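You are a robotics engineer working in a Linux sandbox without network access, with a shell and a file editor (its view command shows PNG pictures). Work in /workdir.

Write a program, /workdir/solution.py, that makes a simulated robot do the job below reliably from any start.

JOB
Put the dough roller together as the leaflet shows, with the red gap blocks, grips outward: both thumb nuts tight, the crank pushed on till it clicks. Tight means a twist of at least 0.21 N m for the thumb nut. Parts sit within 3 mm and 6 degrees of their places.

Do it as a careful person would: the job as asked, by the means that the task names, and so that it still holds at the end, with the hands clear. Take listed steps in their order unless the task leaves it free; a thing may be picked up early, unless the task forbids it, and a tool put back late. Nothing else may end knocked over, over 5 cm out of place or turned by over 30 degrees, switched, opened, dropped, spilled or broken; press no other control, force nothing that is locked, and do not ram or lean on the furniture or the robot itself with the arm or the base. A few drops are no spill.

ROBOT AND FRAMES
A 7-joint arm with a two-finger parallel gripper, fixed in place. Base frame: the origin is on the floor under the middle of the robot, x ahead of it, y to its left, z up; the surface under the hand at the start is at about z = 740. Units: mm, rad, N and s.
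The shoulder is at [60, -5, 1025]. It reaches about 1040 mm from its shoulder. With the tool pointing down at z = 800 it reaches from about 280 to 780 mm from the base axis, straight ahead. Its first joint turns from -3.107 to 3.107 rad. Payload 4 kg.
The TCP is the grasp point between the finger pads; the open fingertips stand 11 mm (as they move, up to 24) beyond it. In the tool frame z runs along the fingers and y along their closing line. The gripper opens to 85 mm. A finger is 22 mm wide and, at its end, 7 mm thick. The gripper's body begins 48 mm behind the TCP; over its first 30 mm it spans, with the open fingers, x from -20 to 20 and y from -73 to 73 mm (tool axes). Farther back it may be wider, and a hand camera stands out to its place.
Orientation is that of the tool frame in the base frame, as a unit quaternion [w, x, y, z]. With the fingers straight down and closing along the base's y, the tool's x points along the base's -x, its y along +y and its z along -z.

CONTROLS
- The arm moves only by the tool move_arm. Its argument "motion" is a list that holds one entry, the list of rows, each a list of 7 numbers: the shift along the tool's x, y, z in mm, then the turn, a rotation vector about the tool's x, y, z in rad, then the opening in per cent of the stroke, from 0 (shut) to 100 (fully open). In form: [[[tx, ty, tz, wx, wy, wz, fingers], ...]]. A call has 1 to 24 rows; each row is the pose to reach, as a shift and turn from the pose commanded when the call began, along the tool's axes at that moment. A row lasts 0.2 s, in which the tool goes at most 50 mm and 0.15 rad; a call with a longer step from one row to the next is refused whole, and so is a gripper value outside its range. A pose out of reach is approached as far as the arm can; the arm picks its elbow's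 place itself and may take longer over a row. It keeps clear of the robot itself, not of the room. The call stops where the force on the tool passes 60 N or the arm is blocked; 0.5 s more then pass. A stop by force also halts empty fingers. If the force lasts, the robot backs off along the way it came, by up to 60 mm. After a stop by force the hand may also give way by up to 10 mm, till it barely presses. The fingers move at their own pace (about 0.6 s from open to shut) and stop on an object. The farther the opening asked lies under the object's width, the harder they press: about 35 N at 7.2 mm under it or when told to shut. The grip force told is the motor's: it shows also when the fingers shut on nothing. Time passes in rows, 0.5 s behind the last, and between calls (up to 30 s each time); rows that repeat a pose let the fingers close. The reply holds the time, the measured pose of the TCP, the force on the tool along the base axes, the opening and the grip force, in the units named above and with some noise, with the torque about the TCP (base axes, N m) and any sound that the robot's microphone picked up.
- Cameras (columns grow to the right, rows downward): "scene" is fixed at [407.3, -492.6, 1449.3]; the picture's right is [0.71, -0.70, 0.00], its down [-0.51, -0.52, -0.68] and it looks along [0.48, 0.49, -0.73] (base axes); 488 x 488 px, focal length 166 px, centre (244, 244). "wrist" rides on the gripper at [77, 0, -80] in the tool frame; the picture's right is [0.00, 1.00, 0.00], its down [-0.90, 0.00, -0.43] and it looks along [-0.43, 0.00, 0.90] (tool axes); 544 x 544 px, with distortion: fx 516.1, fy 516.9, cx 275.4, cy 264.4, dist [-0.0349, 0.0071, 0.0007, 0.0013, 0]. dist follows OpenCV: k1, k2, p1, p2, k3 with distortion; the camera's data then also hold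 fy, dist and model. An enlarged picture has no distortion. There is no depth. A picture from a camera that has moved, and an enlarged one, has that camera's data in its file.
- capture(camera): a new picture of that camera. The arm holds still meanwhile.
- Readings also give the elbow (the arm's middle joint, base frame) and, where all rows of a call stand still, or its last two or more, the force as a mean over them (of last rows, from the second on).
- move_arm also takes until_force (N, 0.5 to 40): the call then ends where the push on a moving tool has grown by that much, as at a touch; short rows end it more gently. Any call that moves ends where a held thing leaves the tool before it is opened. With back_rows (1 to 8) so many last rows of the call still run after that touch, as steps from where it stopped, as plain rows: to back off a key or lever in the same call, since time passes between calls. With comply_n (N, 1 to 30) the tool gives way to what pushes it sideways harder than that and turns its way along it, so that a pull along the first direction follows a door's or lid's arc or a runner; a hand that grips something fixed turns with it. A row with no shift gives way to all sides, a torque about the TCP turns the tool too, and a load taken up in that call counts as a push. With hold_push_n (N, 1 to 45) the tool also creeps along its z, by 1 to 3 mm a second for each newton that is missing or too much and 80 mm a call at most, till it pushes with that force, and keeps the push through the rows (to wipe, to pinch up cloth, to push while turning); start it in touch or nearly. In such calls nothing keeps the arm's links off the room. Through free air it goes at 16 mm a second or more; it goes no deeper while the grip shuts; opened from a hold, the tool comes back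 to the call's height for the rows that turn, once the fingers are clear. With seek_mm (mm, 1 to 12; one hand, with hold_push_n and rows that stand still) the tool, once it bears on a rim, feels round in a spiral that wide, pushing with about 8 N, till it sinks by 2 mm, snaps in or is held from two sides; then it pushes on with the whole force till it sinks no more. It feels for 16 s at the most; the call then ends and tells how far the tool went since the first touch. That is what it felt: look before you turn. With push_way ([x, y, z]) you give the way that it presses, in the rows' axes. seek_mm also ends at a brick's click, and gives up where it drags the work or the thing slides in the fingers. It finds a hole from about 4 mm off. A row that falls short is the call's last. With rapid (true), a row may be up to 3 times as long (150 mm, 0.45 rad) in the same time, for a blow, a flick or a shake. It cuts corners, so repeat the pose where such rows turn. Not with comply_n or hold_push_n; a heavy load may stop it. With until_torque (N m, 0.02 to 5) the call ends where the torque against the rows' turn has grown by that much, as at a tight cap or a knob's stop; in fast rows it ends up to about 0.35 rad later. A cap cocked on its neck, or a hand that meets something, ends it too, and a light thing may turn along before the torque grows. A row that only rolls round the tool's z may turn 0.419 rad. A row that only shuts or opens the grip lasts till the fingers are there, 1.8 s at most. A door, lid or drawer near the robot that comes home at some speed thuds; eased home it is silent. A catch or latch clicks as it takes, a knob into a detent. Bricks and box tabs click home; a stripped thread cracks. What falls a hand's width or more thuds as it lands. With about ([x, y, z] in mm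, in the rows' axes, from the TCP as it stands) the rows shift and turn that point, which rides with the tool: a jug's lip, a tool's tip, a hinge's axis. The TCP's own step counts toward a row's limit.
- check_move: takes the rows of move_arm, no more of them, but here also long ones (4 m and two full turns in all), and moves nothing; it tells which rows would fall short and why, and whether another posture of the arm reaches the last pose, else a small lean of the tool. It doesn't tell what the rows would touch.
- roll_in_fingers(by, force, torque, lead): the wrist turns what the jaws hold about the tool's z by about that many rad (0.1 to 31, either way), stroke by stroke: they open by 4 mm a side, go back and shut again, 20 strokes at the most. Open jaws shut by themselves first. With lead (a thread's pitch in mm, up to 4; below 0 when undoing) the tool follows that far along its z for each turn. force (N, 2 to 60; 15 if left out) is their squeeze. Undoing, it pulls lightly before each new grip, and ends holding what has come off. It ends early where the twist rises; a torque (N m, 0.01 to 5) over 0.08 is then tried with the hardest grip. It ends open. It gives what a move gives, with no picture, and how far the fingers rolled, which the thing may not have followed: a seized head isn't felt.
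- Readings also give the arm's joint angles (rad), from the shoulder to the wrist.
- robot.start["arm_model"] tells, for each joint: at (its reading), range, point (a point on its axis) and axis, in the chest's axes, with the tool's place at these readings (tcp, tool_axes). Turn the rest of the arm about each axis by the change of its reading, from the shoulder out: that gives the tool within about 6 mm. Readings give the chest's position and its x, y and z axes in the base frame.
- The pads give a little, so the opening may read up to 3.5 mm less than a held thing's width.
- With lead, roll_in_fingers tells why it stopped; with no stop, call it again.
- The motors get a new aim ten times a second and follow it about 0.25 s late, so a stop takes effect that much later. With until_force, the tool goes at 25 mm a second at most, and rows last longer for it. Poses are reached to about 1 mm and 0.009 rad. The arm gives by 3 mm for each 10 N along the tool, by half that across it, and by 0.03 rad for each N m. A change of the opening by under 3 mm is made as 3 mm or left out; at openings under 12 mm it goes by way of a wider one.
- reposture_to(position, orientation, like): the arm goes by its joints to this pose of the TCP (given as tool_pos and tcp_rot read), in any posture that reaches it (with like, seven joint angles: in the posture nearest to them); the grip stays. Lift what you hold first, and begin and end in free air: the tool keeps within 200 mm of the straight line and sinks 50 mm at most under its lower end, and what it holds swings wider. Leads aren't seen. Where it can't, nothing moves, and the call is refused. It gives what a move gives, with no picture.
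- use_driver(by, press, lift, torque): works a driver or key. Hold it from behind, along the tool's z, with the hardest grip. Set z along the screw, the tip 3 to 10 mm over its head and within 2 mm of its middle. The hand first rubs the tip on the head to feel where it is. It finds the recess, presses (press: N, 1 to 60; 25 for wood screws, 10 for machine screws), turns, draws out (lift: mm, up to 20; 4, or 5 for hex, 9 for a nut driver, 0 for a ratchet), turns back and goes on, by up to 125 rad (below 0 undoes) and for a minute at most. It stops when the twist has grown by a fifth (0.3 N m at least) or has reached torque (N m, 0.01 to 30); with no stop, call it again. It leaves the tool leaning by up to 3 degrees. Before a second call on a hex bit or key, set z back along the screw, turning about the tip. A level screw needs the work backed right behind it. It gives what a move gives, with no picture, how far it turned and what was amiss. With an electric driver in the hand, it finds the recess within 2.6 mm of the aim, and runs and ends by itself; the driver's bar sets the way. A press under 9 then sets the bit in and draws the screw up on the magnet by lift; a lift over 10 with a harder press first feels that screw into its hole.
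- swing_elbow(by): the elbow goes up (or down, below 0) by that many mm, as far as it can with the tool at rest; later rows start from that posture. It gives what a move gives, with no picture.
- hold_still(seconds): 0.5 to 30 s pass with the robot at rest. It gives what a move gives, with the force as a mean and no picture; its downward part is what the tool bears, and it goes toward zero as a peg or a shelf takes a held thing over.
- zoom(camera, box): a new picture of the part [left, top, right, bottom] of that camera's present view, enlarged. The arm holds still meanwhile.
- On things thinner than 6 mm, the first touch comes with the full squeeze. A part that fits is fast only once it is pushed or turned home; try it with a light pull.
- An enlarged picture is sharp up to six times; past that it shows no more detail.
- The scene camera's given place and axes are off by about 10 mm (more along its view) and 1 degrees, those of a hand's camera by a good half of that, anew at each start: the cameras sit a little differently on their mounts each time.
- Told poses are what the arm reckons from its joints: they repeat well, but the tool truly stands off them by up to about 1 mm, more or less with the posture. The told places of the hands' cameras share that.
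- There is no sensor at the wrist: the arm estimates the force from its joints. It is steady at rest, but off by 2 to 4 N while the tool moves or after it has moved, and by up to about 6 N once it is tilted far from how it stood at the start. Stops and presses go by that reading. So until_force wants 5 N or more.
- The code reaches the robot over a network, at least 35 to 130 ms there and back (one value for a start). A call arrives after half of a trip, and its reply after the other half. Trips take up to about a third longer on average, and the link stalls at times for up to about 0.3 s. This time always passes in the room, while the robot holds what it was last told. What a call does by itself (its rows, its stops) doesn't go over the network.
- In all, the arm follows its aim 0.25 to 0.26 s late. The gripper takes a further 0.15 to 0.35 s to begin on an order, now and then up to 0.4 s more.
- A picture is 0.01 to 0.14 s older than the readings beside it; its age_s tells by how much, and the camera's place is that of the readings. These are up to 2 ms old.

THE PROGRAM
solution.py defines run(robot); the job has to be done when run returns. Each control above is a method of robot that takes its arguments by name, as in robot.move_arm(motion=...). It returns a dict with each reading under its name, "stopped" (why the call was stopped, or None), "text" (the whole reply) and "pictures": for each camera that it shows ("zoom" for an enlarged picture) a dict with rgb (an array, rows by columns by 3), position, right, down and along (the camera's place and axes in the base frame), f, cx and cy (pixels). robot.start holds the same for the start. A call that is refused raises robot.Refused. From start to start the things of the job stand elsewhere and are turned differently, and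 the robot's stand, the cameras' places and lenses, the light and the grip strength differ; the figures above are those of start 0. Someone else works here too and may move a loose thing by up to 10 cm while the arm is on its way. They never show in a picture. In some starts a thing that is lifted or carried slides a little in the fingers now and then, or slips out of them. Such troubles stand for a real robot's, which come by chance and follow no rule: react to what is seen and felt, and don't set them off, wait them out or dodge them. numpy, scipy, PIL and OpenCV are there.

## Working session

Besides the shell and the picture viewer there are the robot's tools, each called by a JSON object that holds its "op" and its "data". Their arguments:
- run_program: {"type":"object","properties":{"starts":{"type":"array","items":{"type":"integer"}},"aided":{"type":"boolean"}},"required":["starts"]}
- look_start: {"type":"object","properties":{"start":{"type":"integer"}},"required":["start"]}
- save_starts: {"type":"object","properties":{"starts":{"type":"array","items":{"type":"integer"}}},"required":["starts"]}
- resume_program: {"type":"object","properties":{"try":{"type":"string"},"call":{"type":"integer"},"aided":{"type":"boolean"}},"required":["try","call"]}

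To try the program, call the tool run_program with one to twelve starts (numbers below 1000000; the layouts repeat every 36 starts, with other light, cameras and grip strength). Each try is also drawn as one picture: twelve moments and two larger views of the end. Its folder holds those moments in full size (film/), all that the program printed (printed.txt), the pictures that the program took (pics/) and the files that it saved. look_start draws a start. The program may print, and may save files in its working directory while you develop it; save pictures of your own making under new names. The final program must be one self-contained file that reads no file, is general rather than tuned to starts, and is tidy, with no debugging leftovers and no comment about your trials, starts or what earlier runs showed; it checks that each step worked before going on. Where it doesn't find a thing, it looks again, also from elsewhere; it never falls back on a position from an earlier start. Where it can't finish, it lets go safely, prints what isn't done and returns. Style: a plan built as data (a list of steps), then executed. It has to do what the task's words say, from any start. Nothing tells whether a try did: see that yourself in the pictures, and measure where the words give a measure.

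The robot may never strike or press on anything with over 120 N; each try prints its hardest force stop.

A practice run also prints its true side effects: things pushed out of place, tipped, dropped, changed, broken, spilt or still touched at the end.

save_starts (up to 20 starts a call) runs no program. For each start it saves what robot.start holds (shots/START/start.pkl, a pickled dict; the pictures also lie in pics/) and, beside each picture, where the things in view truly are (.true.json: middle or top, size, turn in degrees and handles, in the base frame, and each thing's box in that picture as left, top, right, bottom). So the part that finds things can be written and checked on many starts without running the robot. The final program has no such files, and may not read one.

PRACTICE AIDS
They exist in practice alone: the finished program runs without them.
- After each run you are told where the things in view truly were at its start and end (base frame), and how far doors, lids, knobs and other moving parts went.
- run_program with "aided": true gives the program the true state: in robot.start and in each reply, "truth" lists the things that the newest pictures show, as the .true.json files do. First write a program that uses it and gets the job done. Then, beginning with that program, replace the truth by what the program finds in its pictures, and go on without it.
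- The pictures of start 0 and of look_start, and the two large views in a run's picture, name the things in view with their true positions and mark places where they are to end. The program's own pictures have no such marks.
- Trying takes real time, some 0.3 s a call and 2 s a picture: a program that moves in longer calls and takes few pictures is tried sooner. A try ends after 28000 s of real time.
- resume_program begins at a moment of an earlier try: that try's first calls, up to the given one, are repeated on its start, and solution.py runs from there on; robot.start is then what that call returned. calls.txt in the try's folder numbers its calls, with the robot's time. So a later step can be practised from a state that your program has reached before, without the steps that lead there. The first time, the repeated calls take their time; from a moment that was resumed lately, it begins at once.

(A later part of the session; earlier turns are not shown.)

```bash
cd /workdir && wc -l src/*.py && cat src/a_geom.py src/b_parts.py
```

```text
  232 src/a_geom.py
  111 src/b_parts.py
  224 src/c_edges.py
  142 src/d_search.py
  138 src/d_things.py
  162 src/e_arm.py
  111 src/f_bench.py
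  219 src/g_grasps.py
  161 src/h_scout.py
  298 src/i_work.py
   35 src/j_plan.py
 1833 total
import itertools
from collections import namedtuple
from functools import cached_property, lru_cache

import cv2
import numpy as np
from scipy.spatial.transform import Rotation

X, Y, Z = np.eye(3)


# ---------------------------------------------------------------- poses (4 x 4, mm)

def unit(v):
    v = np.asarray(v, float)
    return v / np.maximum(np.linalg.norm(v, axis=-1, keepdims=True), 1e-12)


def pose(rot=np.eye(3), at=(0, 0, 0)):
    T = np.eye(4)
    T[:3, :3], T[:3, 3] = rot, at
    return T


def shift(*v):
    return pose(at=np.ravel(v))


def turn(axis, degrees):
    return pose(Rotation.from_rotvec(unit(axis) * np.radians(degrees)).as_matrix())


def inv(T):
    return pose(T[:3, :3].T, -T[:3, :3].T @ T[:3, 3])


def apply(T, points):
    return np.asarray(points, float) @ T[:3, :3].T + T[:3, 3]


def rotvec(rot):
    return Rotation.from_matrix(rot[:3, :3]).as_rotvec()


def nudged(T, step):
    """T shifted by step[:3] and turned about its own origin by step[3:], in the outer axes."""
    return pose(Rotation.from_rotvec(step[3:]).as_matrix() @ T[:3, :3], T[:3, 3] + step[:3])


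def offset(A, B):
    """The step that nudges A onto B."""
    return np.r_[B[:3, 3] - A[:3, 3], rotvec(B[:3, :3] @ A[:3, :3].T)]


def gap(A, B):
    """Distance (mm) and angle (degrees) between two poses."""
    step = offset(A, B)
    return np.linalg.norm(step[:3]), np.degrees(np.linalg.norm(step[3:]))


def angle(a, b):
    return np.degrees(np.arccos(np.clip(unit(a) @ unit(b), -1, 1)))


def swing(a, b):
    """The least turn that takes direction a to direction b."""
    axis = np.cross(a, b)
    if np.linalg.norm(axis) < 1e-9:
        axis = np.cross(a, X if abs(a[0]) < 0.9 else Y)
    return turn(axis, angle(a, b))


def heading(v):
    return np.degrees(np.arctan2(v[1], v[0]))


# ---------------------------------------------------------------- shapes from convex solids

# edges: rows of start, end and the normals of the two faces; rods: rows of start, end, radius
Solid = namedtuple("Solid", "planes corners edges rods")
AXES = {"x": np.array([Y, Z, X]), "y": np.array([Z, X, Y]), "z": np.eye(3)}


def prism(outline, axis, lo, hi):
    """A convex outline (anticlockwise, in the two axes that follow `axis`) drawn from lo to hi."""
    u, v, w = AXES[axis]
    ring = np.array([a * u + b * v for a, b in outline])
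    ahead = np.roll(ring, -1, 0)
    normals = unit(np.cross(ahead - ring, w))
    edges = []
    for i, (a, b, n) in enumerate(zip(ring, ahead, normals)):
        edges += [(a + lo * w, b + lo * w, n, -w), (a + hi * w, b + hi * w, n, w),
                  (a + lo * w, a + hi * w, n, normals[i - 1])]
    planes = np.vstack([np.c_[normals, (normals * ring).sum(1)], [*w, hi], [*-w, -lo]])
    return Solid(planes, np.vstack([ring + lo * w, ring + hi * w]), edges, [])


def hull(points):
    points = np.array(points, np.float32)
    return cv2.convexHull(points)[:, 0].astype(float)


def box(x0, x1, y0, y1, z0, z1):
    (x0, x1), (y0, y1) = sorted((x0, x1)), sorted((y0, y1))
    return prism([(x0, y0), (x1, y0), (x1, y1), (x0, y1)], "z", z0, z1)


def circle(axis, centre, radius, level, n1, n2, count=48):
    """Edges round `axis`; n1 and n2 are the faces' normals as (radial, axial)."""
    u, v, w = AXES[axis]
    middle = centre[0] * u + centre[1] * v + level * w
    count = int(np.clip(radius * 3, 16, count))
    half = np.pi / count
    edges = []
    for a in np.arange(count) * 2 * half:
        out = np.cos(a) * u + np.sin(a) * v
        side = np.cross(w, out) * radius * half
        at = middle + radius * out
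        edges.append((at - side, at + side, n1[0] * out + n1[1] * w, n2[0] * out + n2[1] * w))
    return edges


def rod(axis, centre, radius, lo, hi, bevel=(0, 0), bore=0):
    """A cylinder with bevelled ends; a bore shows as a circle on both of them."""
    u, v, w = AXES[axis]
    middle = centre[0] * u + centre[1] * v
    a = np.arange(12) * np.pi / 6
    out = np.outer(np.cos(a), u) + np.outer(np.sin(a), v)
    planes = [np.c_[out, out @ middle + radius * np.cos(np.pi / 12)], [*w, hi], [*-w, -lo]]
    edges, corners = [], []
    for level, sign, cut in ((lo, -1, bevel[0]), (hi, 1, bevel[1])):
        corners += [middle + out * radius + (level - sign * cut) * w, middle + out * (radius - cut) + level * w]
        slope = unit([1, sign]) if cut else (1, 0)
        edges += circle(axis, centre, radius - cut, level, slope, (0, sign))
        if cut:
            edges += circle(axis, centre, radius, level - sign * cut, (1, 0), slope)
            normals = unit(out + sign * w)
            planes.append(np.c_[normals, (normals * corners[-1]).sum(1) - 0.04 * radius])
        if bore:
            edges += circle(axis, centre, bore, level, (0, sign), (0, sign))
    limb = (middle + (lo + bevel[0]) * w, middle + (hi - bevel[1]) * w, radius)
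    return Solid(np.vstack(planes), np.vstack(corners), edges, [limb])


class Shape:
    """A union of convex solids, with points along its edges every `spacing` mm."""

    def __init__(self, spacing, *solids):
        self.solids = solids
        self.planes = np.vstack([s.planes for s in solids])
        self.first_plane = np.cumsum([0] + [len(s.planes) for s in solids[:-1]])
        self.corners = np.vstack([s.corners for s in solids])
        self.low, self.high = self.corners.min(0), self.corners.max(0)
        self.middle = (self.low + self.high) / 2
        self.radius = np.linalg.norm(self.corners - self.middle, axis=1).max()

        def along(a, b):
            count = max(1, int(np.linalg.norm(b - a) / spacing + 0.377))
            return [(a + (b - a) * (k + 0.5) / count, unit(b - a)) for k in range(count)]

        marks = np.array([(p, t, n1, n2) for s in solids for a, b, n1, n2 in s.edges for p, t in along(a, b)])
        point, _, n1, n2 = marks.transpose(1, 0, 2)
        keep = self.distance(point) > -0.1
        for top, side in ((n1, n2), (n2, n1)):
            beyond = point + 0.5 * unit(side - top * (side * top).sum(1, keepdims=True))
            flush = (self.distance(beyond - 0.2 * top) < 0) & (self.distance(beyond + 0.2 * top) > 0)
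            keep &= ~flush | ((top * side).sum(1) > 0.99)
        self.marks = marks[keep]
        self.limbs = np.array([(*p, *t, r) for s in solids for a, b, r in s.rods for p, t in along(a, b)]).reshape(-1, 7)
        centre, axis, radius = self.limbs[:, :3], self.limbs[:, 3:6], self.limbs[:, 6:]
        u, v = np.roll(axis, 1, 1) * radius, np.roll(axis, 2, 1) * radius
        flanks = [centre + np.cos(a) * u + np.sin(a) * v for a in np.arange(8) * np.pi / 4]
        self.skin = np.vstack([self.corners, self.marks[:, 0], *flanks])

    def distance(self, points):
        """A lower bound of each point's distance from the shape; below 0 inside."""
        heights = points @ self.planes[:, :3].T - self.planes[:, 3]
        return np.maximum.reduceat(heights, self.first_plane, axis=1).min(1)

    def hides(self, eye, points, grow):
        """Which points the shape, grown by `grow` mm, hides from the eye."""
        room = self.planes[:, 3] + grow - self.planes[:, :3] @ eye
        rate = (points - eye) @ self.planes[:, :3].T
        rate[np.abs(rate) < 1e-9] = 1e-9
        reach = room / rate
        enter = np.maximum.reduceat(np.where(rate < 0, reach, 0), self.first_plane, axis=1)
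        leave = np.minimum.reduceat(np.where(rate > 0, reach, 1), self.first_plane, axis=1)
        return (np.maximum(enter, 0) < np.minimum(leave, 1)).any(1)

    @cached_property
    def core(self):
        """A few points spread through the shape's inside."""
        points = np.random.default_rng(0).uniform(self.low, self.high, (900, 3))
        return points[self.distance(points) < 0][:32]

    def outline(self, eye, coarse=False):
        """Edge points that show from the eye, their tangents, and which of them bound the shape."""
        point, tangent, n1, n2 = self.marks.transpose(1, 0, 2)
        sight = unit(eye - point)
        f1, f2 = (n1 * sight).sum(1), (n2 * sight).sum(1)
        bounds = np.minimum(f1, f2) <= 0
        show = np.maximum(f1, f2) > 0.03
        points, tangents, bounding = [point[show]], [tangent[show]], [bounds[show]]
        centre, axis, radius = self.limbs[:, :3], self.limbs[:, 3:6], self.limbs[:, 6:]
        out = eye - centre
        out -= axis * (out * axis).sum(1, keepdims=True)
        ratio = radius / np.maximum(np.linalg.norm(out, axis=1, keepdims=True), 1.01 * radius)
        for sign in (-1, 1):
            points.append(centre + radius * (ratio * unit(out) + sign * np.sqrt(1 - ratio ** 2) * np.cross(axis, unit(out))))
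            tangents.append(axis)
            bounding.append(np.ones(len(axis), bool))
        every = sum(map(len, points)) // 110 + 1 if coarse else 1
        points, tangents, bounding = (np.concatenate(a)[::every] for a in (points, tangents, bounding))
        free = ~self.hides(eye, points, -0.15)
        return points[free], tangents[free], bounding[free]


def clearance(a, Ta, b, Tb, far=15):
    """About how far two shapes are apart, up to `far` mm; below 0 where they overlap."""
    if np.linalg.norm(apply(Ta, a.middle) - apply(Tb, b.middle)) > a.radius + b.radius + far:
        return far
    least = far
    for shape, other, T in ((a, b, inv(Ta) @ Tb), (b, a, inv(Tb) @ Ta)):
        points = apply(T, other.skin)
        points = points[((points > shape.low - least) & (points < shape.high + least)).all(1)]
        if len(points):
            least = min(least, shape.distance(points).min())
    return least


def lowest(shape, T):
    return apply(T, shape.corners)[:, 2].min()


# ---------------------------------------------------------------- the parts and the hand
# The frame's axes: x along the rollers toward the crank, y from the sockets to the back, z up.

SLOT_Y, CHEEK_X, CHEEK_TOP, STUD_TOP, STUD_Y = 17.6, 75.0, 122.0, 146.0, 20.0
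SOCKET_X, SOCKET_Y, SOCKET_TOP = 40.0, -35.5, 32.2
STEEL_Z, BLOCK_Z, WOOD_Z = 60.0, 66.1, 100.0
TABLE, BOARD = 740.0, 750.0
SIDES = (1, -1)


def frame_shape():
    solids = [box(-94.8, 94.8, -67.4, 67.4, 0.5, 11.7)]
    for side in SIDES:
        lo, hi = sorted((side * (CHEEK_X - 5.6), side * (CHEEK_X + 5.6)))
        outlines = [[(-40, 11.7), (40, 11.7), (31.6, 54), (-31.6, 54)]]
        post = [(6.7, 54), (31.6, 54), (31.6, 118.7), (29, CHEEK_TOP), (9.3, CHEEK_TOP), (6.7, 117.5)]
        outlines += [post, [(-y, z) for y, z in post[::-1]]]
        solids += [prism([(SLOT_Y + y, z) for y, z in outline], "x", lo, hi) for outline in outlines]
        solids.append(rod("z", (side * CHEEK_X, SLOT_Y - side * STUD_Y), 4, CHEEK_TOP, STUD_TOP, (0, 1)))
        solids.append(rod("z", (side * SOCKET_X, SOCKET_Y), 8.9, 11.7, SOCKET_TOP, bore=5.9))
    return Shape(3, *solids)


def roller_shape(*more):
    return Shape(3, rod("x", (0, 0), 18, -62, 62, (1, 1)), rod("x", (0, 0), 9, -68.2, 68.2, (2.8, 2.8)),
                 rod("x", (0, 0), 6, -83, 83, (1, 1)), *more)


def block_shape(height):
    return Shape(1.5, box(-13.2, 0, -6, 6, 0, height), box(0, 3.4, -9.9, 9.9, 0.3, height),
                 box(3.4, 16, -7, 7, height - 16.9, height), box(-16, -13.2, -8.8, 8.8, 3.3, height - 5.8))


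def bridge_shape():
    solids = [rod("x", (0, 7), 6.9, -63, 63)]
    for side in SIDES:
        solids += [box(side * 63.1, side * 87, -32, 32, 0, 7.8), box(side * 69, side * 81, -6, 6, -15.5, 0),
                   rod("z", (side * CHEEK_X, -side * STUD_Y), 5, 7.7, 7.8, bore=5)]
    return Shape(3, *solids)


def feed_shape():
    solids = [box(-57.8, 57.8, -26.9, 26.9, 58.2, 63)]
    for side in SIDES:
        solids += [box(side * 53.2, side * 57.8, -26.9, 26.9, 63, 77.9), rod("z", (side * SOCKET_X, 0), 4, 0, 58.2, (1.5, 0))]
    return Shape(3, *solids)


def leaflet_shape():
    """A sheet that leans back from its foot at y = 0, with the space of its stand behind it."""
    wedge = prism([(0, 0), (193, 0), (153, 263), (150, 265), (0, 5)], "x", -210, 210)
    up, out = np.array([0, 0.5, 0.866]), np.array([0, -0.866, 0.5])
    lines = [((-210, s), (210, s)) for s in (0, 95, 182.5, 269.5, 300)]
    lines += [((x, 0), (x, 300)) for x in (-210, 210)] + [((x, 95), (x, 269.5)) for x in (-101, 0, 101)]
    edges = [(x0 * X + s0 * up + 5 * Z, x1 * X + s1 * up + 5 * Z, out, -out) for (x0, s0), (x1, s1) in lines]
    return Shape(6, wedge._replace(edges=edges))


FRAME = frame_shape()
STEEL = roller_shape(rod("x", (0, 0), 5, 83, 103, (0, 1.5)))
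WOOD = roller_shape()
SPLINE = Shape(1.5, STEEL.solids[-1])
RED, BLUE = block_shape(27.9), block_shape(25.5)
BRIDGE = bridge_shape()
NUT = Shape(1.5, rod("z", (0, 0), 14.75, 5, 15, bore=4), rod("z", (0, 0), 8, 0, 5, bore=4))
FEED = feed_shape()
CRANK = Shape(2, rod("x", (0, 0), 11, -22, 0, bore=7), box(-6.4, 0, 0, 42.8, -5.9, 5.9), rod("x", (37, 0), 10.7, 0, 45, (3.3, 2.2)))
LEAFLET = leaflet_shape()
BOARD_SHAPE = Shape(5, box(-115, 115, -140, 140, 0, 10))
BOSSES = Shape(3, *(rod("z", (side * 40, 84), 13, 10, 30, bore=4.8) for side in SIDES))

STROKE = 85.0
DOWN = turn(Y, 180)


def fingertip(opening):
    """How far the fingertips stand beyond the TCP: they swing on links."""
    return np.sqrt(57.15 ** 2 - (opening / 2 - 5.1) ** 2) - 32.9


def pads(opening):
    half, tip = opening / 2, fingertip(opening)
    outline = [(tip - 37.4, -11), (tip - 3, -11), (tip, -8), (tip, 8), (tip - 3, 11), (tip - 37.4, 11)]
    return [prism(outline, "y", *sorted((side * half, side * (half + 6.6)))) for side in SIDES]


def pad_shape(opening):
    return Shape(1.5, *pads(opening))


@lru_cache(None)
def fingers_shape(opening):
    half, tip = opening / 2, fingertip(opening)
    knuckle = np.array([55.3, -63.8]) + np.array([6.8, -23.8]) * opening / STROKE
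    links = [(half + 1, tip - 38), (half + 14, tip - 38), (half + 32, tip - 46), knuckle + (7, 4), knuckle + (7, -7),
             (30, -95), (5, -80)]
    solids = pads(opening) + [box(-20, 20, -25, 25, -80, -48)]
    for side in SIDES:
        solids.append(box(-7.5, 7.5, side * (half + 6.6), side * (half + 13.4), tip - 38, tip - 4))
        solids.append(prism(hull([(side * y, z) for y, z in links]), "x", -19.5, 19.5))
    return Shape(4, *solids)


def fingers(opening):
    return fingers_shape(round(float(np.clip(opening, 0, STROKE)) * 2) / 2)


WRIST = Shape(12, rod("z", (0, 0), 41, -140, -72), rod("z", (0, 0), 48, -360, -140), box(-62, -30, -22, 22, -122, -60),
              box(30, 103, -19, 19, -125, -66), box(30, 92, -47, 47, -170, -135))
```

```bash
cd /workdir && cat src/c_edges.py src/d_search.py
```

```text
# ---------------------------------------------------------------- fitting shapes to pictures

def told_pose(picture):
    u, _, vt = np.linalg.svd(np.c_[picture["right"], picture["down"], picture["along"]])
    return pose(u @ vt, picture["position"])


class Camera:
    """What is learnt of the hand camera: its error on the mount, and the table's tones in its pictures."""

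    def __init__(self, picture, tool):
        self.mount, self.table = np.eye(4), np.zeros(3, np.float32)
        self.on_tool = inv(tool) @ told_pose(picture)
        self.f, self.centre, self.size = picture["f"], np.array([picture["cx"], picture["cy"]]), len(picture["rgb"])

    def window(self, tool, point, radius):
        """The square of the picture that holds a ball round the point."""
        local = apply(inv(tool @ self.on_tool @ self.mount), point)
        half = min(self.f * radius / max(local[2], 1), self.size / 2)
        middle = np.clip(self.f * local[:2] / max(local[2], 1) + self.centre, half, self.size - half)
        return np.clip([*(middle - half), *(middle + half)], 0, self.size).tolist()


class View:
    """An undistorted picture of the hand camera."""

    def __init__(self, picture, camera, tool, opening):
        self.rgb = np.asarray(picture["rgb"])
        self.size = self.rgb.shape[0]
        self.f, self.centre = picture["f"], np.array([picture["cx"], picture["cy"]]) - 0.5
        self.told = told_pose(picture)
        self.mount, self.table, self.tool, self.opening = camera.mount, camera.table, tool, opening
        self.hand, self.tints = [(fingers(opening), tool)], {}
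        log = np.log(cv2.GaussianBlur(self.rgb.astype(np.float32), (0, 0), 0.8) + 12)
        r, g, b = log.transpose(2, 0, 1)
        self.tones = np.dstack([(r + g + b) / 3, 1.5 * (r - g), 1.2 * (g - b)])

    @property
    def camera(self):
        return self.told @ self.mount

    @property
    def eye(self):
        return self.camera[:3, 3]

    def pixels(self, points):
        local = apply(inv(self.camera), points)
        return self.f * local[..., :2] / np.maximum(local[..., 2:], 1) + self.centre

    def ray(self, pixels):
        flat = (np.asarray(pixels, float) - self.centre) / self.f
        return unit(np.concatenate([flat, np.ones_like(flat[..., :1])], -1) @ self.camera[:3, :3].T)

    def on_level(self, pixels, z):
        ray = self.ray(pixels)
        return self.eye + ray * ((z - self.eye[2]) / np.minimum(ray[..., 2:], -0.05))

    def scale(self, point):
        """Pixels per mm at a point."""
        return self.f / max(apply(inv(self.camera), point)[2], 20)

    def inside(self, pixels, margin=3):
        return ((pixels > margin) & (pixels < self.size - 1 - margin)).all(-1)

    def hidden(self, points, others=()):
        out = np.zeros(len(points), bool)
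        for things, grow in ((self.hand, 1.5), (others, 0.3)):
            for shape, T in things:
                back = inv(T)
                out |= shape.hides(apply(back, self.eye), apply(back, points), grow)
        return out

    def shows(self, shape, T, others):
        """Whether a fair part of the shape would be seen at this pose."""
        points = apply(T, shape.core)
        return (self.inside(self.pixels(points)) & ~self.hidden(points, others)).mean() > 0.25

    def silhouette(self, shape, T):
        mask = np.zeros((self.size, self.size), np.uint8)
        for solid in shape.solids:
            corners = np.clip(self.pixels(apply(T, solid.corners)), -5000, 5000)
            cv2.fillConvexPoly(mask, cv2.convexHull(np.round(corners * 4).astype(np.int32)), 1, shift=2)
        return mask > 0

    def covered(self, others=()):
        """The pixels that the hand and these things take up (of a board, its rim), and the picture's rim."""
        mask = np.ones((self.size, self.size), np.uint8)
        mask[1:-1, 1:-1] = 0
        for shape, T in [*self.hand, *others]:
            area = self.silhouette(shape, T).astype(np.uint8)
            mask |= area - cv2.erode(area, np.ones((7, 7), np.uint8)) if shape is BOARD_SHAPE else area
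        return cv2.dilate(mask, np.ones((7, 7), np.uint8)) > 0

    def hues(self):
        """Brightness, red over green and green over blue, each against the table's."""
        return (self.tones - self.table).transpose(2, 0, 1)

    def tinted(self, tint):
        if tint not in self.tints:
            self.tints[tint] = tint(self)
        return self.tints[tint]

    @cached_property
    def edges(self):
        return edge_map(self)


class Match:
    """A shape's edge points in one view, each paired with the likeliest picture edge within `reach` mm."""

    def __init__(self, view, shape, T, others, reach, own=False):
        points, tangents, bounding = shape.outline(apply(inv(T), view.eye))
        world, tangents = apply(T, points), tangents @ T[:3, :3].T
        pixels = view.pixels(world)
        along = view.pixels(world + 0.1 * tangents) - pixels
        self.scale = view.scale(apply(T, shape.middle))
        use = view.inside(pixels) & (np.linalg.norm(along, axis=1) > 0.025 * self.scale)
        use &= own | ~view.hidden(world, others)
        self.view, self.points, self.bounding = view, points[use], bounding[use]
        self.pixels, along = pixels[use], unit(along[use])
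        self.normal = np.c_[-along[:, 1], along[:, 0]]
        self.found = self.strength = self.miss = np.zeros(0)
        if use.any():
            self.pair(along, max(reach * self.scale, 2.5))

    def pair(self, along, reach):
        steps = np.arange(-int(reach) - 2, int(reach) + 3)
        line = self.pixels[:, None] + steps[:, None] * self.normal[:, None]
        profile = sum(cv2.remap(self.view.tones, (line + k * along[:, None]).astype(np.float32), None,
                                cv2.INTER_LINEAR, borderMode=cv2.BORDER_REPLICATE) for k in (-2, -1, 0, 1, 2)) / 5
        slope = np.linalg.norm(profile[:, 2:] - profile[:, :-2], axis=2) / 2
        before, here, after = slope[:, :-2], slope[:, 1:-1], slope[:, 2:]
        steps = steps[2:-2]
        peak = (here >= before) & (here > after)
        merit = peak * here / (here + 0.04) * np.exp(-0.5 * (steps / (0.6 * reach)) ** 2)
        rows, best = np.arange(len(merit)), merit.argmax(1)
        a, b, c = before[rows, best], here[rows, best], after[rows, best]
        self.miss = steps[best] + np.clip(0.5 * (a - c) / np.minimum(a - 2 * b + c, -1e-6), -0.5, 0.5)
        self.strength = peak[rows, best] * b ** 2 / (b ** 2 + 0.025 ** 2)
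        self.found = (self.pixels * self.normal).sum(1) + self.miss

    def linearised(self, T):
        """Residuals in mm, and their slopes by a nudge of the shape and of the camera's mount."""
        view, camera = self.view, self.view.camera
        world = apply(T, self.points)
        local = apply(inv(camera), world)
        depth = np.maximum(local[:, 2:], 1)
        flat = local[:, :2] / depth
        residual = ((view.f * flat + view.centre) * self.normal).sum(1) - self.found
        by_local = np.c_[self.normal, -(self.normal * flat).sum(1)] * view.f / depth / self.scale
        by_world = by_local @ camera[:3, :3].T
        return (residual / self.scale, np.c_[by_world, np.cross(world - T[:3, 3], by_world)],
                -np.c_[by_local, np.cross(local, by_local)])

    def weights(self, residual, width):
        width = max(width, 0.7 / self.scale)
        return self.strength * np.where(self.bounding, 1, 0.5) / (1 + (residual / width) ** 2) ** 2


def agreement(views, shape, T, others=()):
    """The share of the shape's visible edges that the pictures bear out."""
    hit = total = 0
    for view in views:
        m = Match(view, shape, T, others, 1.2)
        weight = np.where(m.bounding, 1, 0.35)
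        hit += (weight * m.strength * np.exp(-0.5 * (m.miss / max(0.45 * m.scale, 0.9)) ** 2)).sum()
        total += weight.sum()
    return hit / max(total + 5, 0.15 * len(shape.marks))


def fit(views, shape, T, others=(), reaches=(5, 3, 2, 1.2, 0.8), prior=None):
    """The pose near T at which the shape's edges meet those of the pictures.

    `prior` is a pose and a 6 x 6 stiffness that holds the fit to it."""
    for reach in reaches:
        matches = [m for m in (Match(v, shape, T, others, reach) for v in views) if len(m.points)]
        for width in (0.8 * reach, 0.5 * reach, 0.3 * reach):
            H = np.diag([0.05] * 3 + [0.05 * shape.radius ** 2] * 3)
            g = np.zeros(6)
            for m in matches:
                residual, J, _ = m.linearised(T)
                w = m.weights(residual, width)
                H, g = H + (J.T * w) @ J, g + J.T @ (w * residual)
            if prior is not None:
                H, g = H + prior[1], g + prior[1] @ offset(prior[0], T)
            T = nudged(T, -np.linalg.solve(H, g))
    return T


def near(T, mm, degrees, axes=np.eye(4)):
    """A prior that holds a pose about that closely, along and about each of the axes."""
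    spread = np.r_[np.broadcast_to(mm, 3), np.radians(np.broadcast_to(degrees, 3))]
    both = np.kron(np.eye(2), axes[:3, :3])
    return T, both @ np.diag(4 / spread ** 2) @ both.T


def level_prior(T, mm, degrees):
    """A prior that holds only a pose's height and lean."""
    return near(T, (1e3, 1e3, mm), (degrees, degrees, 1e3))


def calibrate(mount, pad_views, views=(), shape=None, T=np.eye(4), reaches=(9, 8, 6, 5, 4, 3, 2, 1.2, 0.8, 0.6)):
    """Corrects `mount` in place, by the pads in some views and by a level thing in others; gives that thing's pose."""
    held, stiffness = level_prior(T, 1.5, 0.15)
    loose = np.diag([0.03] * 3 + [0.1 / 0.002 ** 2] * 3)
    for reach in reaches:
        matches = [(Match(v, shape, T, (), reach), None) for v in views]
        matches += [(Match(v, pad_shape(v.opening), v.tool, (), min(reach, 2), own=True), v.tool) for v in pad_views]
        for width in (0.8 * reach, 0.5 * reach, 0.3 * reach):
            H, g = np.diag([0.05] * 3 + [500] * 3 + [0] * 6), np.zeros(12)
            H[:6, :6] += stiffness
            H[6:, 6:] += loose
            g[:6], g[6:] = stiffness @ offset(held, T), loose @ offset(np.eye(4), mount)
            for m, fixed in matches:
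                if len(m.points):
                    residual, by_pose, by_mount = m.linearised(T if fixed is None else fixed)
                    J, w = np.c_[by_pose * (fixed is None), by_mount], m.weights(residual, width)
                    H, g = H + (J.T * w) @ J, g + J.T @ (w * residual)
            step = -np.linalg.solve(H, g)
            T = nudged(T, step[:6])
            mount[:] = mount @ nudged(np.eye(4), step[6:])
    return T


# ---------------------------------------------------------------- searching pictures for a shape

BINS = 8


def edge_map(view):
    """Thin edges of a picture, and the direction of their normals in bins."""
    dx, dy = (cv2.Sobel(view.tones, cv2.CV_32F, *order, scale=0.125) for order in ((1, 0), (0, 1)))
    xx, yy, xy = (cv2.GaussianBlur((a * b).sum(2), (0, 0), 0.7) for a, b in ((dx, dx), (dy, dy), (dx, dy)))
    way = 0.5 * np.arctan2(2 * xy, xx - yy)
    slope = np.sqrt((xx + yy + np.hypot(xx - yy, 2 * xy)) / 2)
    gx, gy = (100 * 16 * slope * f(way) for f in (np.cos, np.sin))
    edges = cv2.Canny(gx.astype(np.int16), gy.astype(np.int16), 16 * 2.2, 16 * 4.0, L2gradient=True) > 0
    return edges, way * BINS / np.pi


class Evidence:
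    """What one view says for a shape's edge (by direction) or its inside at each pixel."""

    def __init__(self, view, tint, free, tolerance):
        self.view = view
        edges, way = view.edges
        maps = []
        for k in range(BINS):
            alike = edges & free & (np.abs((way - k + BINS / 2) % BINS - BINS / 2) < 1)
            near = np.exp(-0.5 * (cv2.distanceTransform((~alike).astype(np.uint8), cv2.DIST_L2, 3) / tolerance) ** 2)
            maps.append(near - 0.7 * cv2.blur(near, (int(12 * tolerance),) * 2))
        maps.append(view.tinted(tint) if tint else np.zeros_like(maps[0]))
        self.maps = (np.array(maps) * free).astype(np.float32).ravel()
        self.free = free.ravel()

    def tally(self, shape, T, shifts):
        """Sums of evidence and counts of seen points, for edges and inside, with the shape shifted from T."""
        view = self.view
        points, tangents, bounding = shape.outline(apply(inv(T), view.eye), coarse=True)
        back = inv(view.camera)
        world = apply(T, points)
        along = view.pixels(world + tangents @ T[:3, :3].T) - view.pixels(world)
        layer = np.r_[np.round(np.arctan2(along[:, 0], -along[:, 1]) * BINS / np.pi).astype(int) % BINS,
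                      np.full(len(shape.core), BINS)]
        local = apply(back @ T, np.vstack([points, shape.core])).astype(np.float32)
        moves = (shifts @ back[:3, :3].T).astype(np.float32)
        zoom = np.float32(view.f) / np.maximum(local[:, 2] + moves[:, 2:], np.float32(20))
        column, row = (np.clip((local[:, k] + moves[:, k:k + 1]) * zoom + np.float32(view.centre[k] + 0.5), 0, view.size - 1)
                       .astype(np.int32) for k in (0, 1))
        index = row * view.size + column
        weights = np.zeros((len(local), 2), np.float32)
        weights[:len(points), 0] = np.where(bounding, 1, 0.4) / max(np.where(bounding, 1, 0.4).sum(), 1)
        weights[len(points):, 1] = 1 / len(shape.core)
        return np.array([self.maps[index + layer * view.size ** 2] @ weights, self.free[index] @ weights])


def resting(shape, up, level, yaw, place):
    """The shape with its direction `up` upward, its lowest point on that level and its middle over the place."""
    T = turn(Z, yaw) @ swing(np.asarray(up, float), Z)
    middle = apply(T, shape.middle)
    return shift(place[0] - middle[0], place[1] - middle[1], level - lowest(shape, T)) @ T


def overlaps(shape, T, others):
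    """Whether a good part of the shape would lie inside another thing."""
    return any((other.distance(apply(inv(U) @ T, shape.core)) < 0).mean() > 0.3 for other, U in others)


def search(views, kind, rests, place, span, others, masks, keep):
    """The likeliest poses of a kind of thing within `span` mm of a place, outside the outlines of `masks`."""
    shape = kind.shape
    step = float(np.clip(shape.radius / 20, 1.8, 7))
    ticks = np.arange(-int(span / step), int(span / step) + 1) * step
    shifts = np.array([(x, y, 0) for x in ticks for y in ticks])
    turns = np.linspace(0, kind.period, int(np.radians(kind.period) * shape.radius / (2.4 * step)) + 1, endpoint=False)
    views = [v for v in views if v.inside(v.pixels(place), -0.7 * (span + shape.radius) * v.scale(place))]
    evidence = [Evidence(v, kind.tint, ~v.covered(masks), max(0.8 * step * v.scale(place), 1.5)) for v in views]
    found = []
    for (up, level), yaw in itertools.product(rests, turns if evidence else ()):
        T = resting(shape, up, level, yaw, place)
        sums, seen = sum(e.tally(shape, T, shifts) for e in evidence)
        score = (sums / (seen + 0.35)) @ (1, 0.5)
        found.append((score.max(), shift(shifts[score.argmax()]) @ T))
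    best = []
    for _, T in sorted(found, key=lambda entry: -entry[0]):
        new = all(np.abs(apply(T, shape.corners) - apply(U, shape.corners)).max() > 4 * step for U in best)
        if new and not overlaps(shape, T, others):
            best.append(T)
            if len(best) == keep:
                break
    return best


def search_in_hand(view, kind, held):
    """The likeliest poses of a held thing that may have slid and turned between the pads."""
    ticks = np.arange(-18, 18.1, 1.5)
    shifts = np.array([(x, 0, z) for x in ticks for z in ticks]) @ view.tool[:3, :3].T
    pinched = view.tool @ shift(0, 0, fingertip(view.opening) - 8)
    evidence = Evidence(view, kind.tint, ~view.covered(), 1.2 * view.scale(pinched[:3, 3]))
    found = []
    for degrees in range(-36, 37, 3):
        T = pinched @ turn(Y, degrees) @ inv(pinched) @ view.tool @ held
        sums, seen = evidence.tally(kind.shape, T, shifts)
        score = (sums / (seen + 0.2)) @ (1, 0.5)
        found.append((score.max(), shift(shifts[score.argmax()]) @ T))
    return [T for _, T in sorted(found, key=lambda entry: -entry[0])[:8]]


def find_pads(views):
    """Shifts the camera on its mount till the pads lie where these views show them."""
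    ticks = np.arange(-20, 21.0)
    shifts = np.array(list(itertools.product(ticks, ticks, ticks[::2])))
    score = 0
    for view in views:
        evidence, shape = Evidence(view, None, np.ones((view.size, view.size), bool), 4), pad_shape(view.opening)
        parts = np.array_split(shifts @ view.camera[:3, :3].T, 8)
        score += np.concatenate([evidence.tally(shape, view.tool, part)[0, :, 0] for part in parts])
    mount = views[0].mount
    mount[:] = mount @ shift(-shifts[score.argmax()])
    calibrate(mount, views, reaches=(2, 1.2, 0.8, 0.6))


def merit(views, kind, T, others):
    """How well the pictures bear out the thing at this pose: by its edges, less its share of the wrong colour."""
    edges = agreement(views, kind.shape, T, others)
    if kind.tint is None:
        return edges
    points, right, seen = apply(T, kind.shape.core), 0, 0
    for view in views:
        pixels = view.pixels(points)
        column, row = pixels[view.inside(pixels) & ~view.hidden(points, others)].round().astype(int).T
        right, seen = right + view.tinted(kind.tint)[row, column].sum(), seen + len(row)
    return edges * min(0.3 + right / (seen + 0.1), 1)


def locate(views, kind, rests, place, span, others=(), masks=None, keep=5):
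    """The best fitting pose of a kind of thing near a place, and its merit."""
    finds = []
    for T in search(views, kind, rests, place, span, others, others if masks is None else masks, keep):
        showing = [v for v in views if v.inside(v.pixels(apply(T, kind.shape.corners))).any()]
        wide = np.clip(kind.shape.radius / 8, 3, 12)
        T = fit(showing, kind.shape, T, others, (wide, 0.6 * wide, 2, 1.2, 0.8), level_prior(T, 6, 8))
        finds.append((merit(showing, kind, T, others), T))
    return best_of(finds)
```

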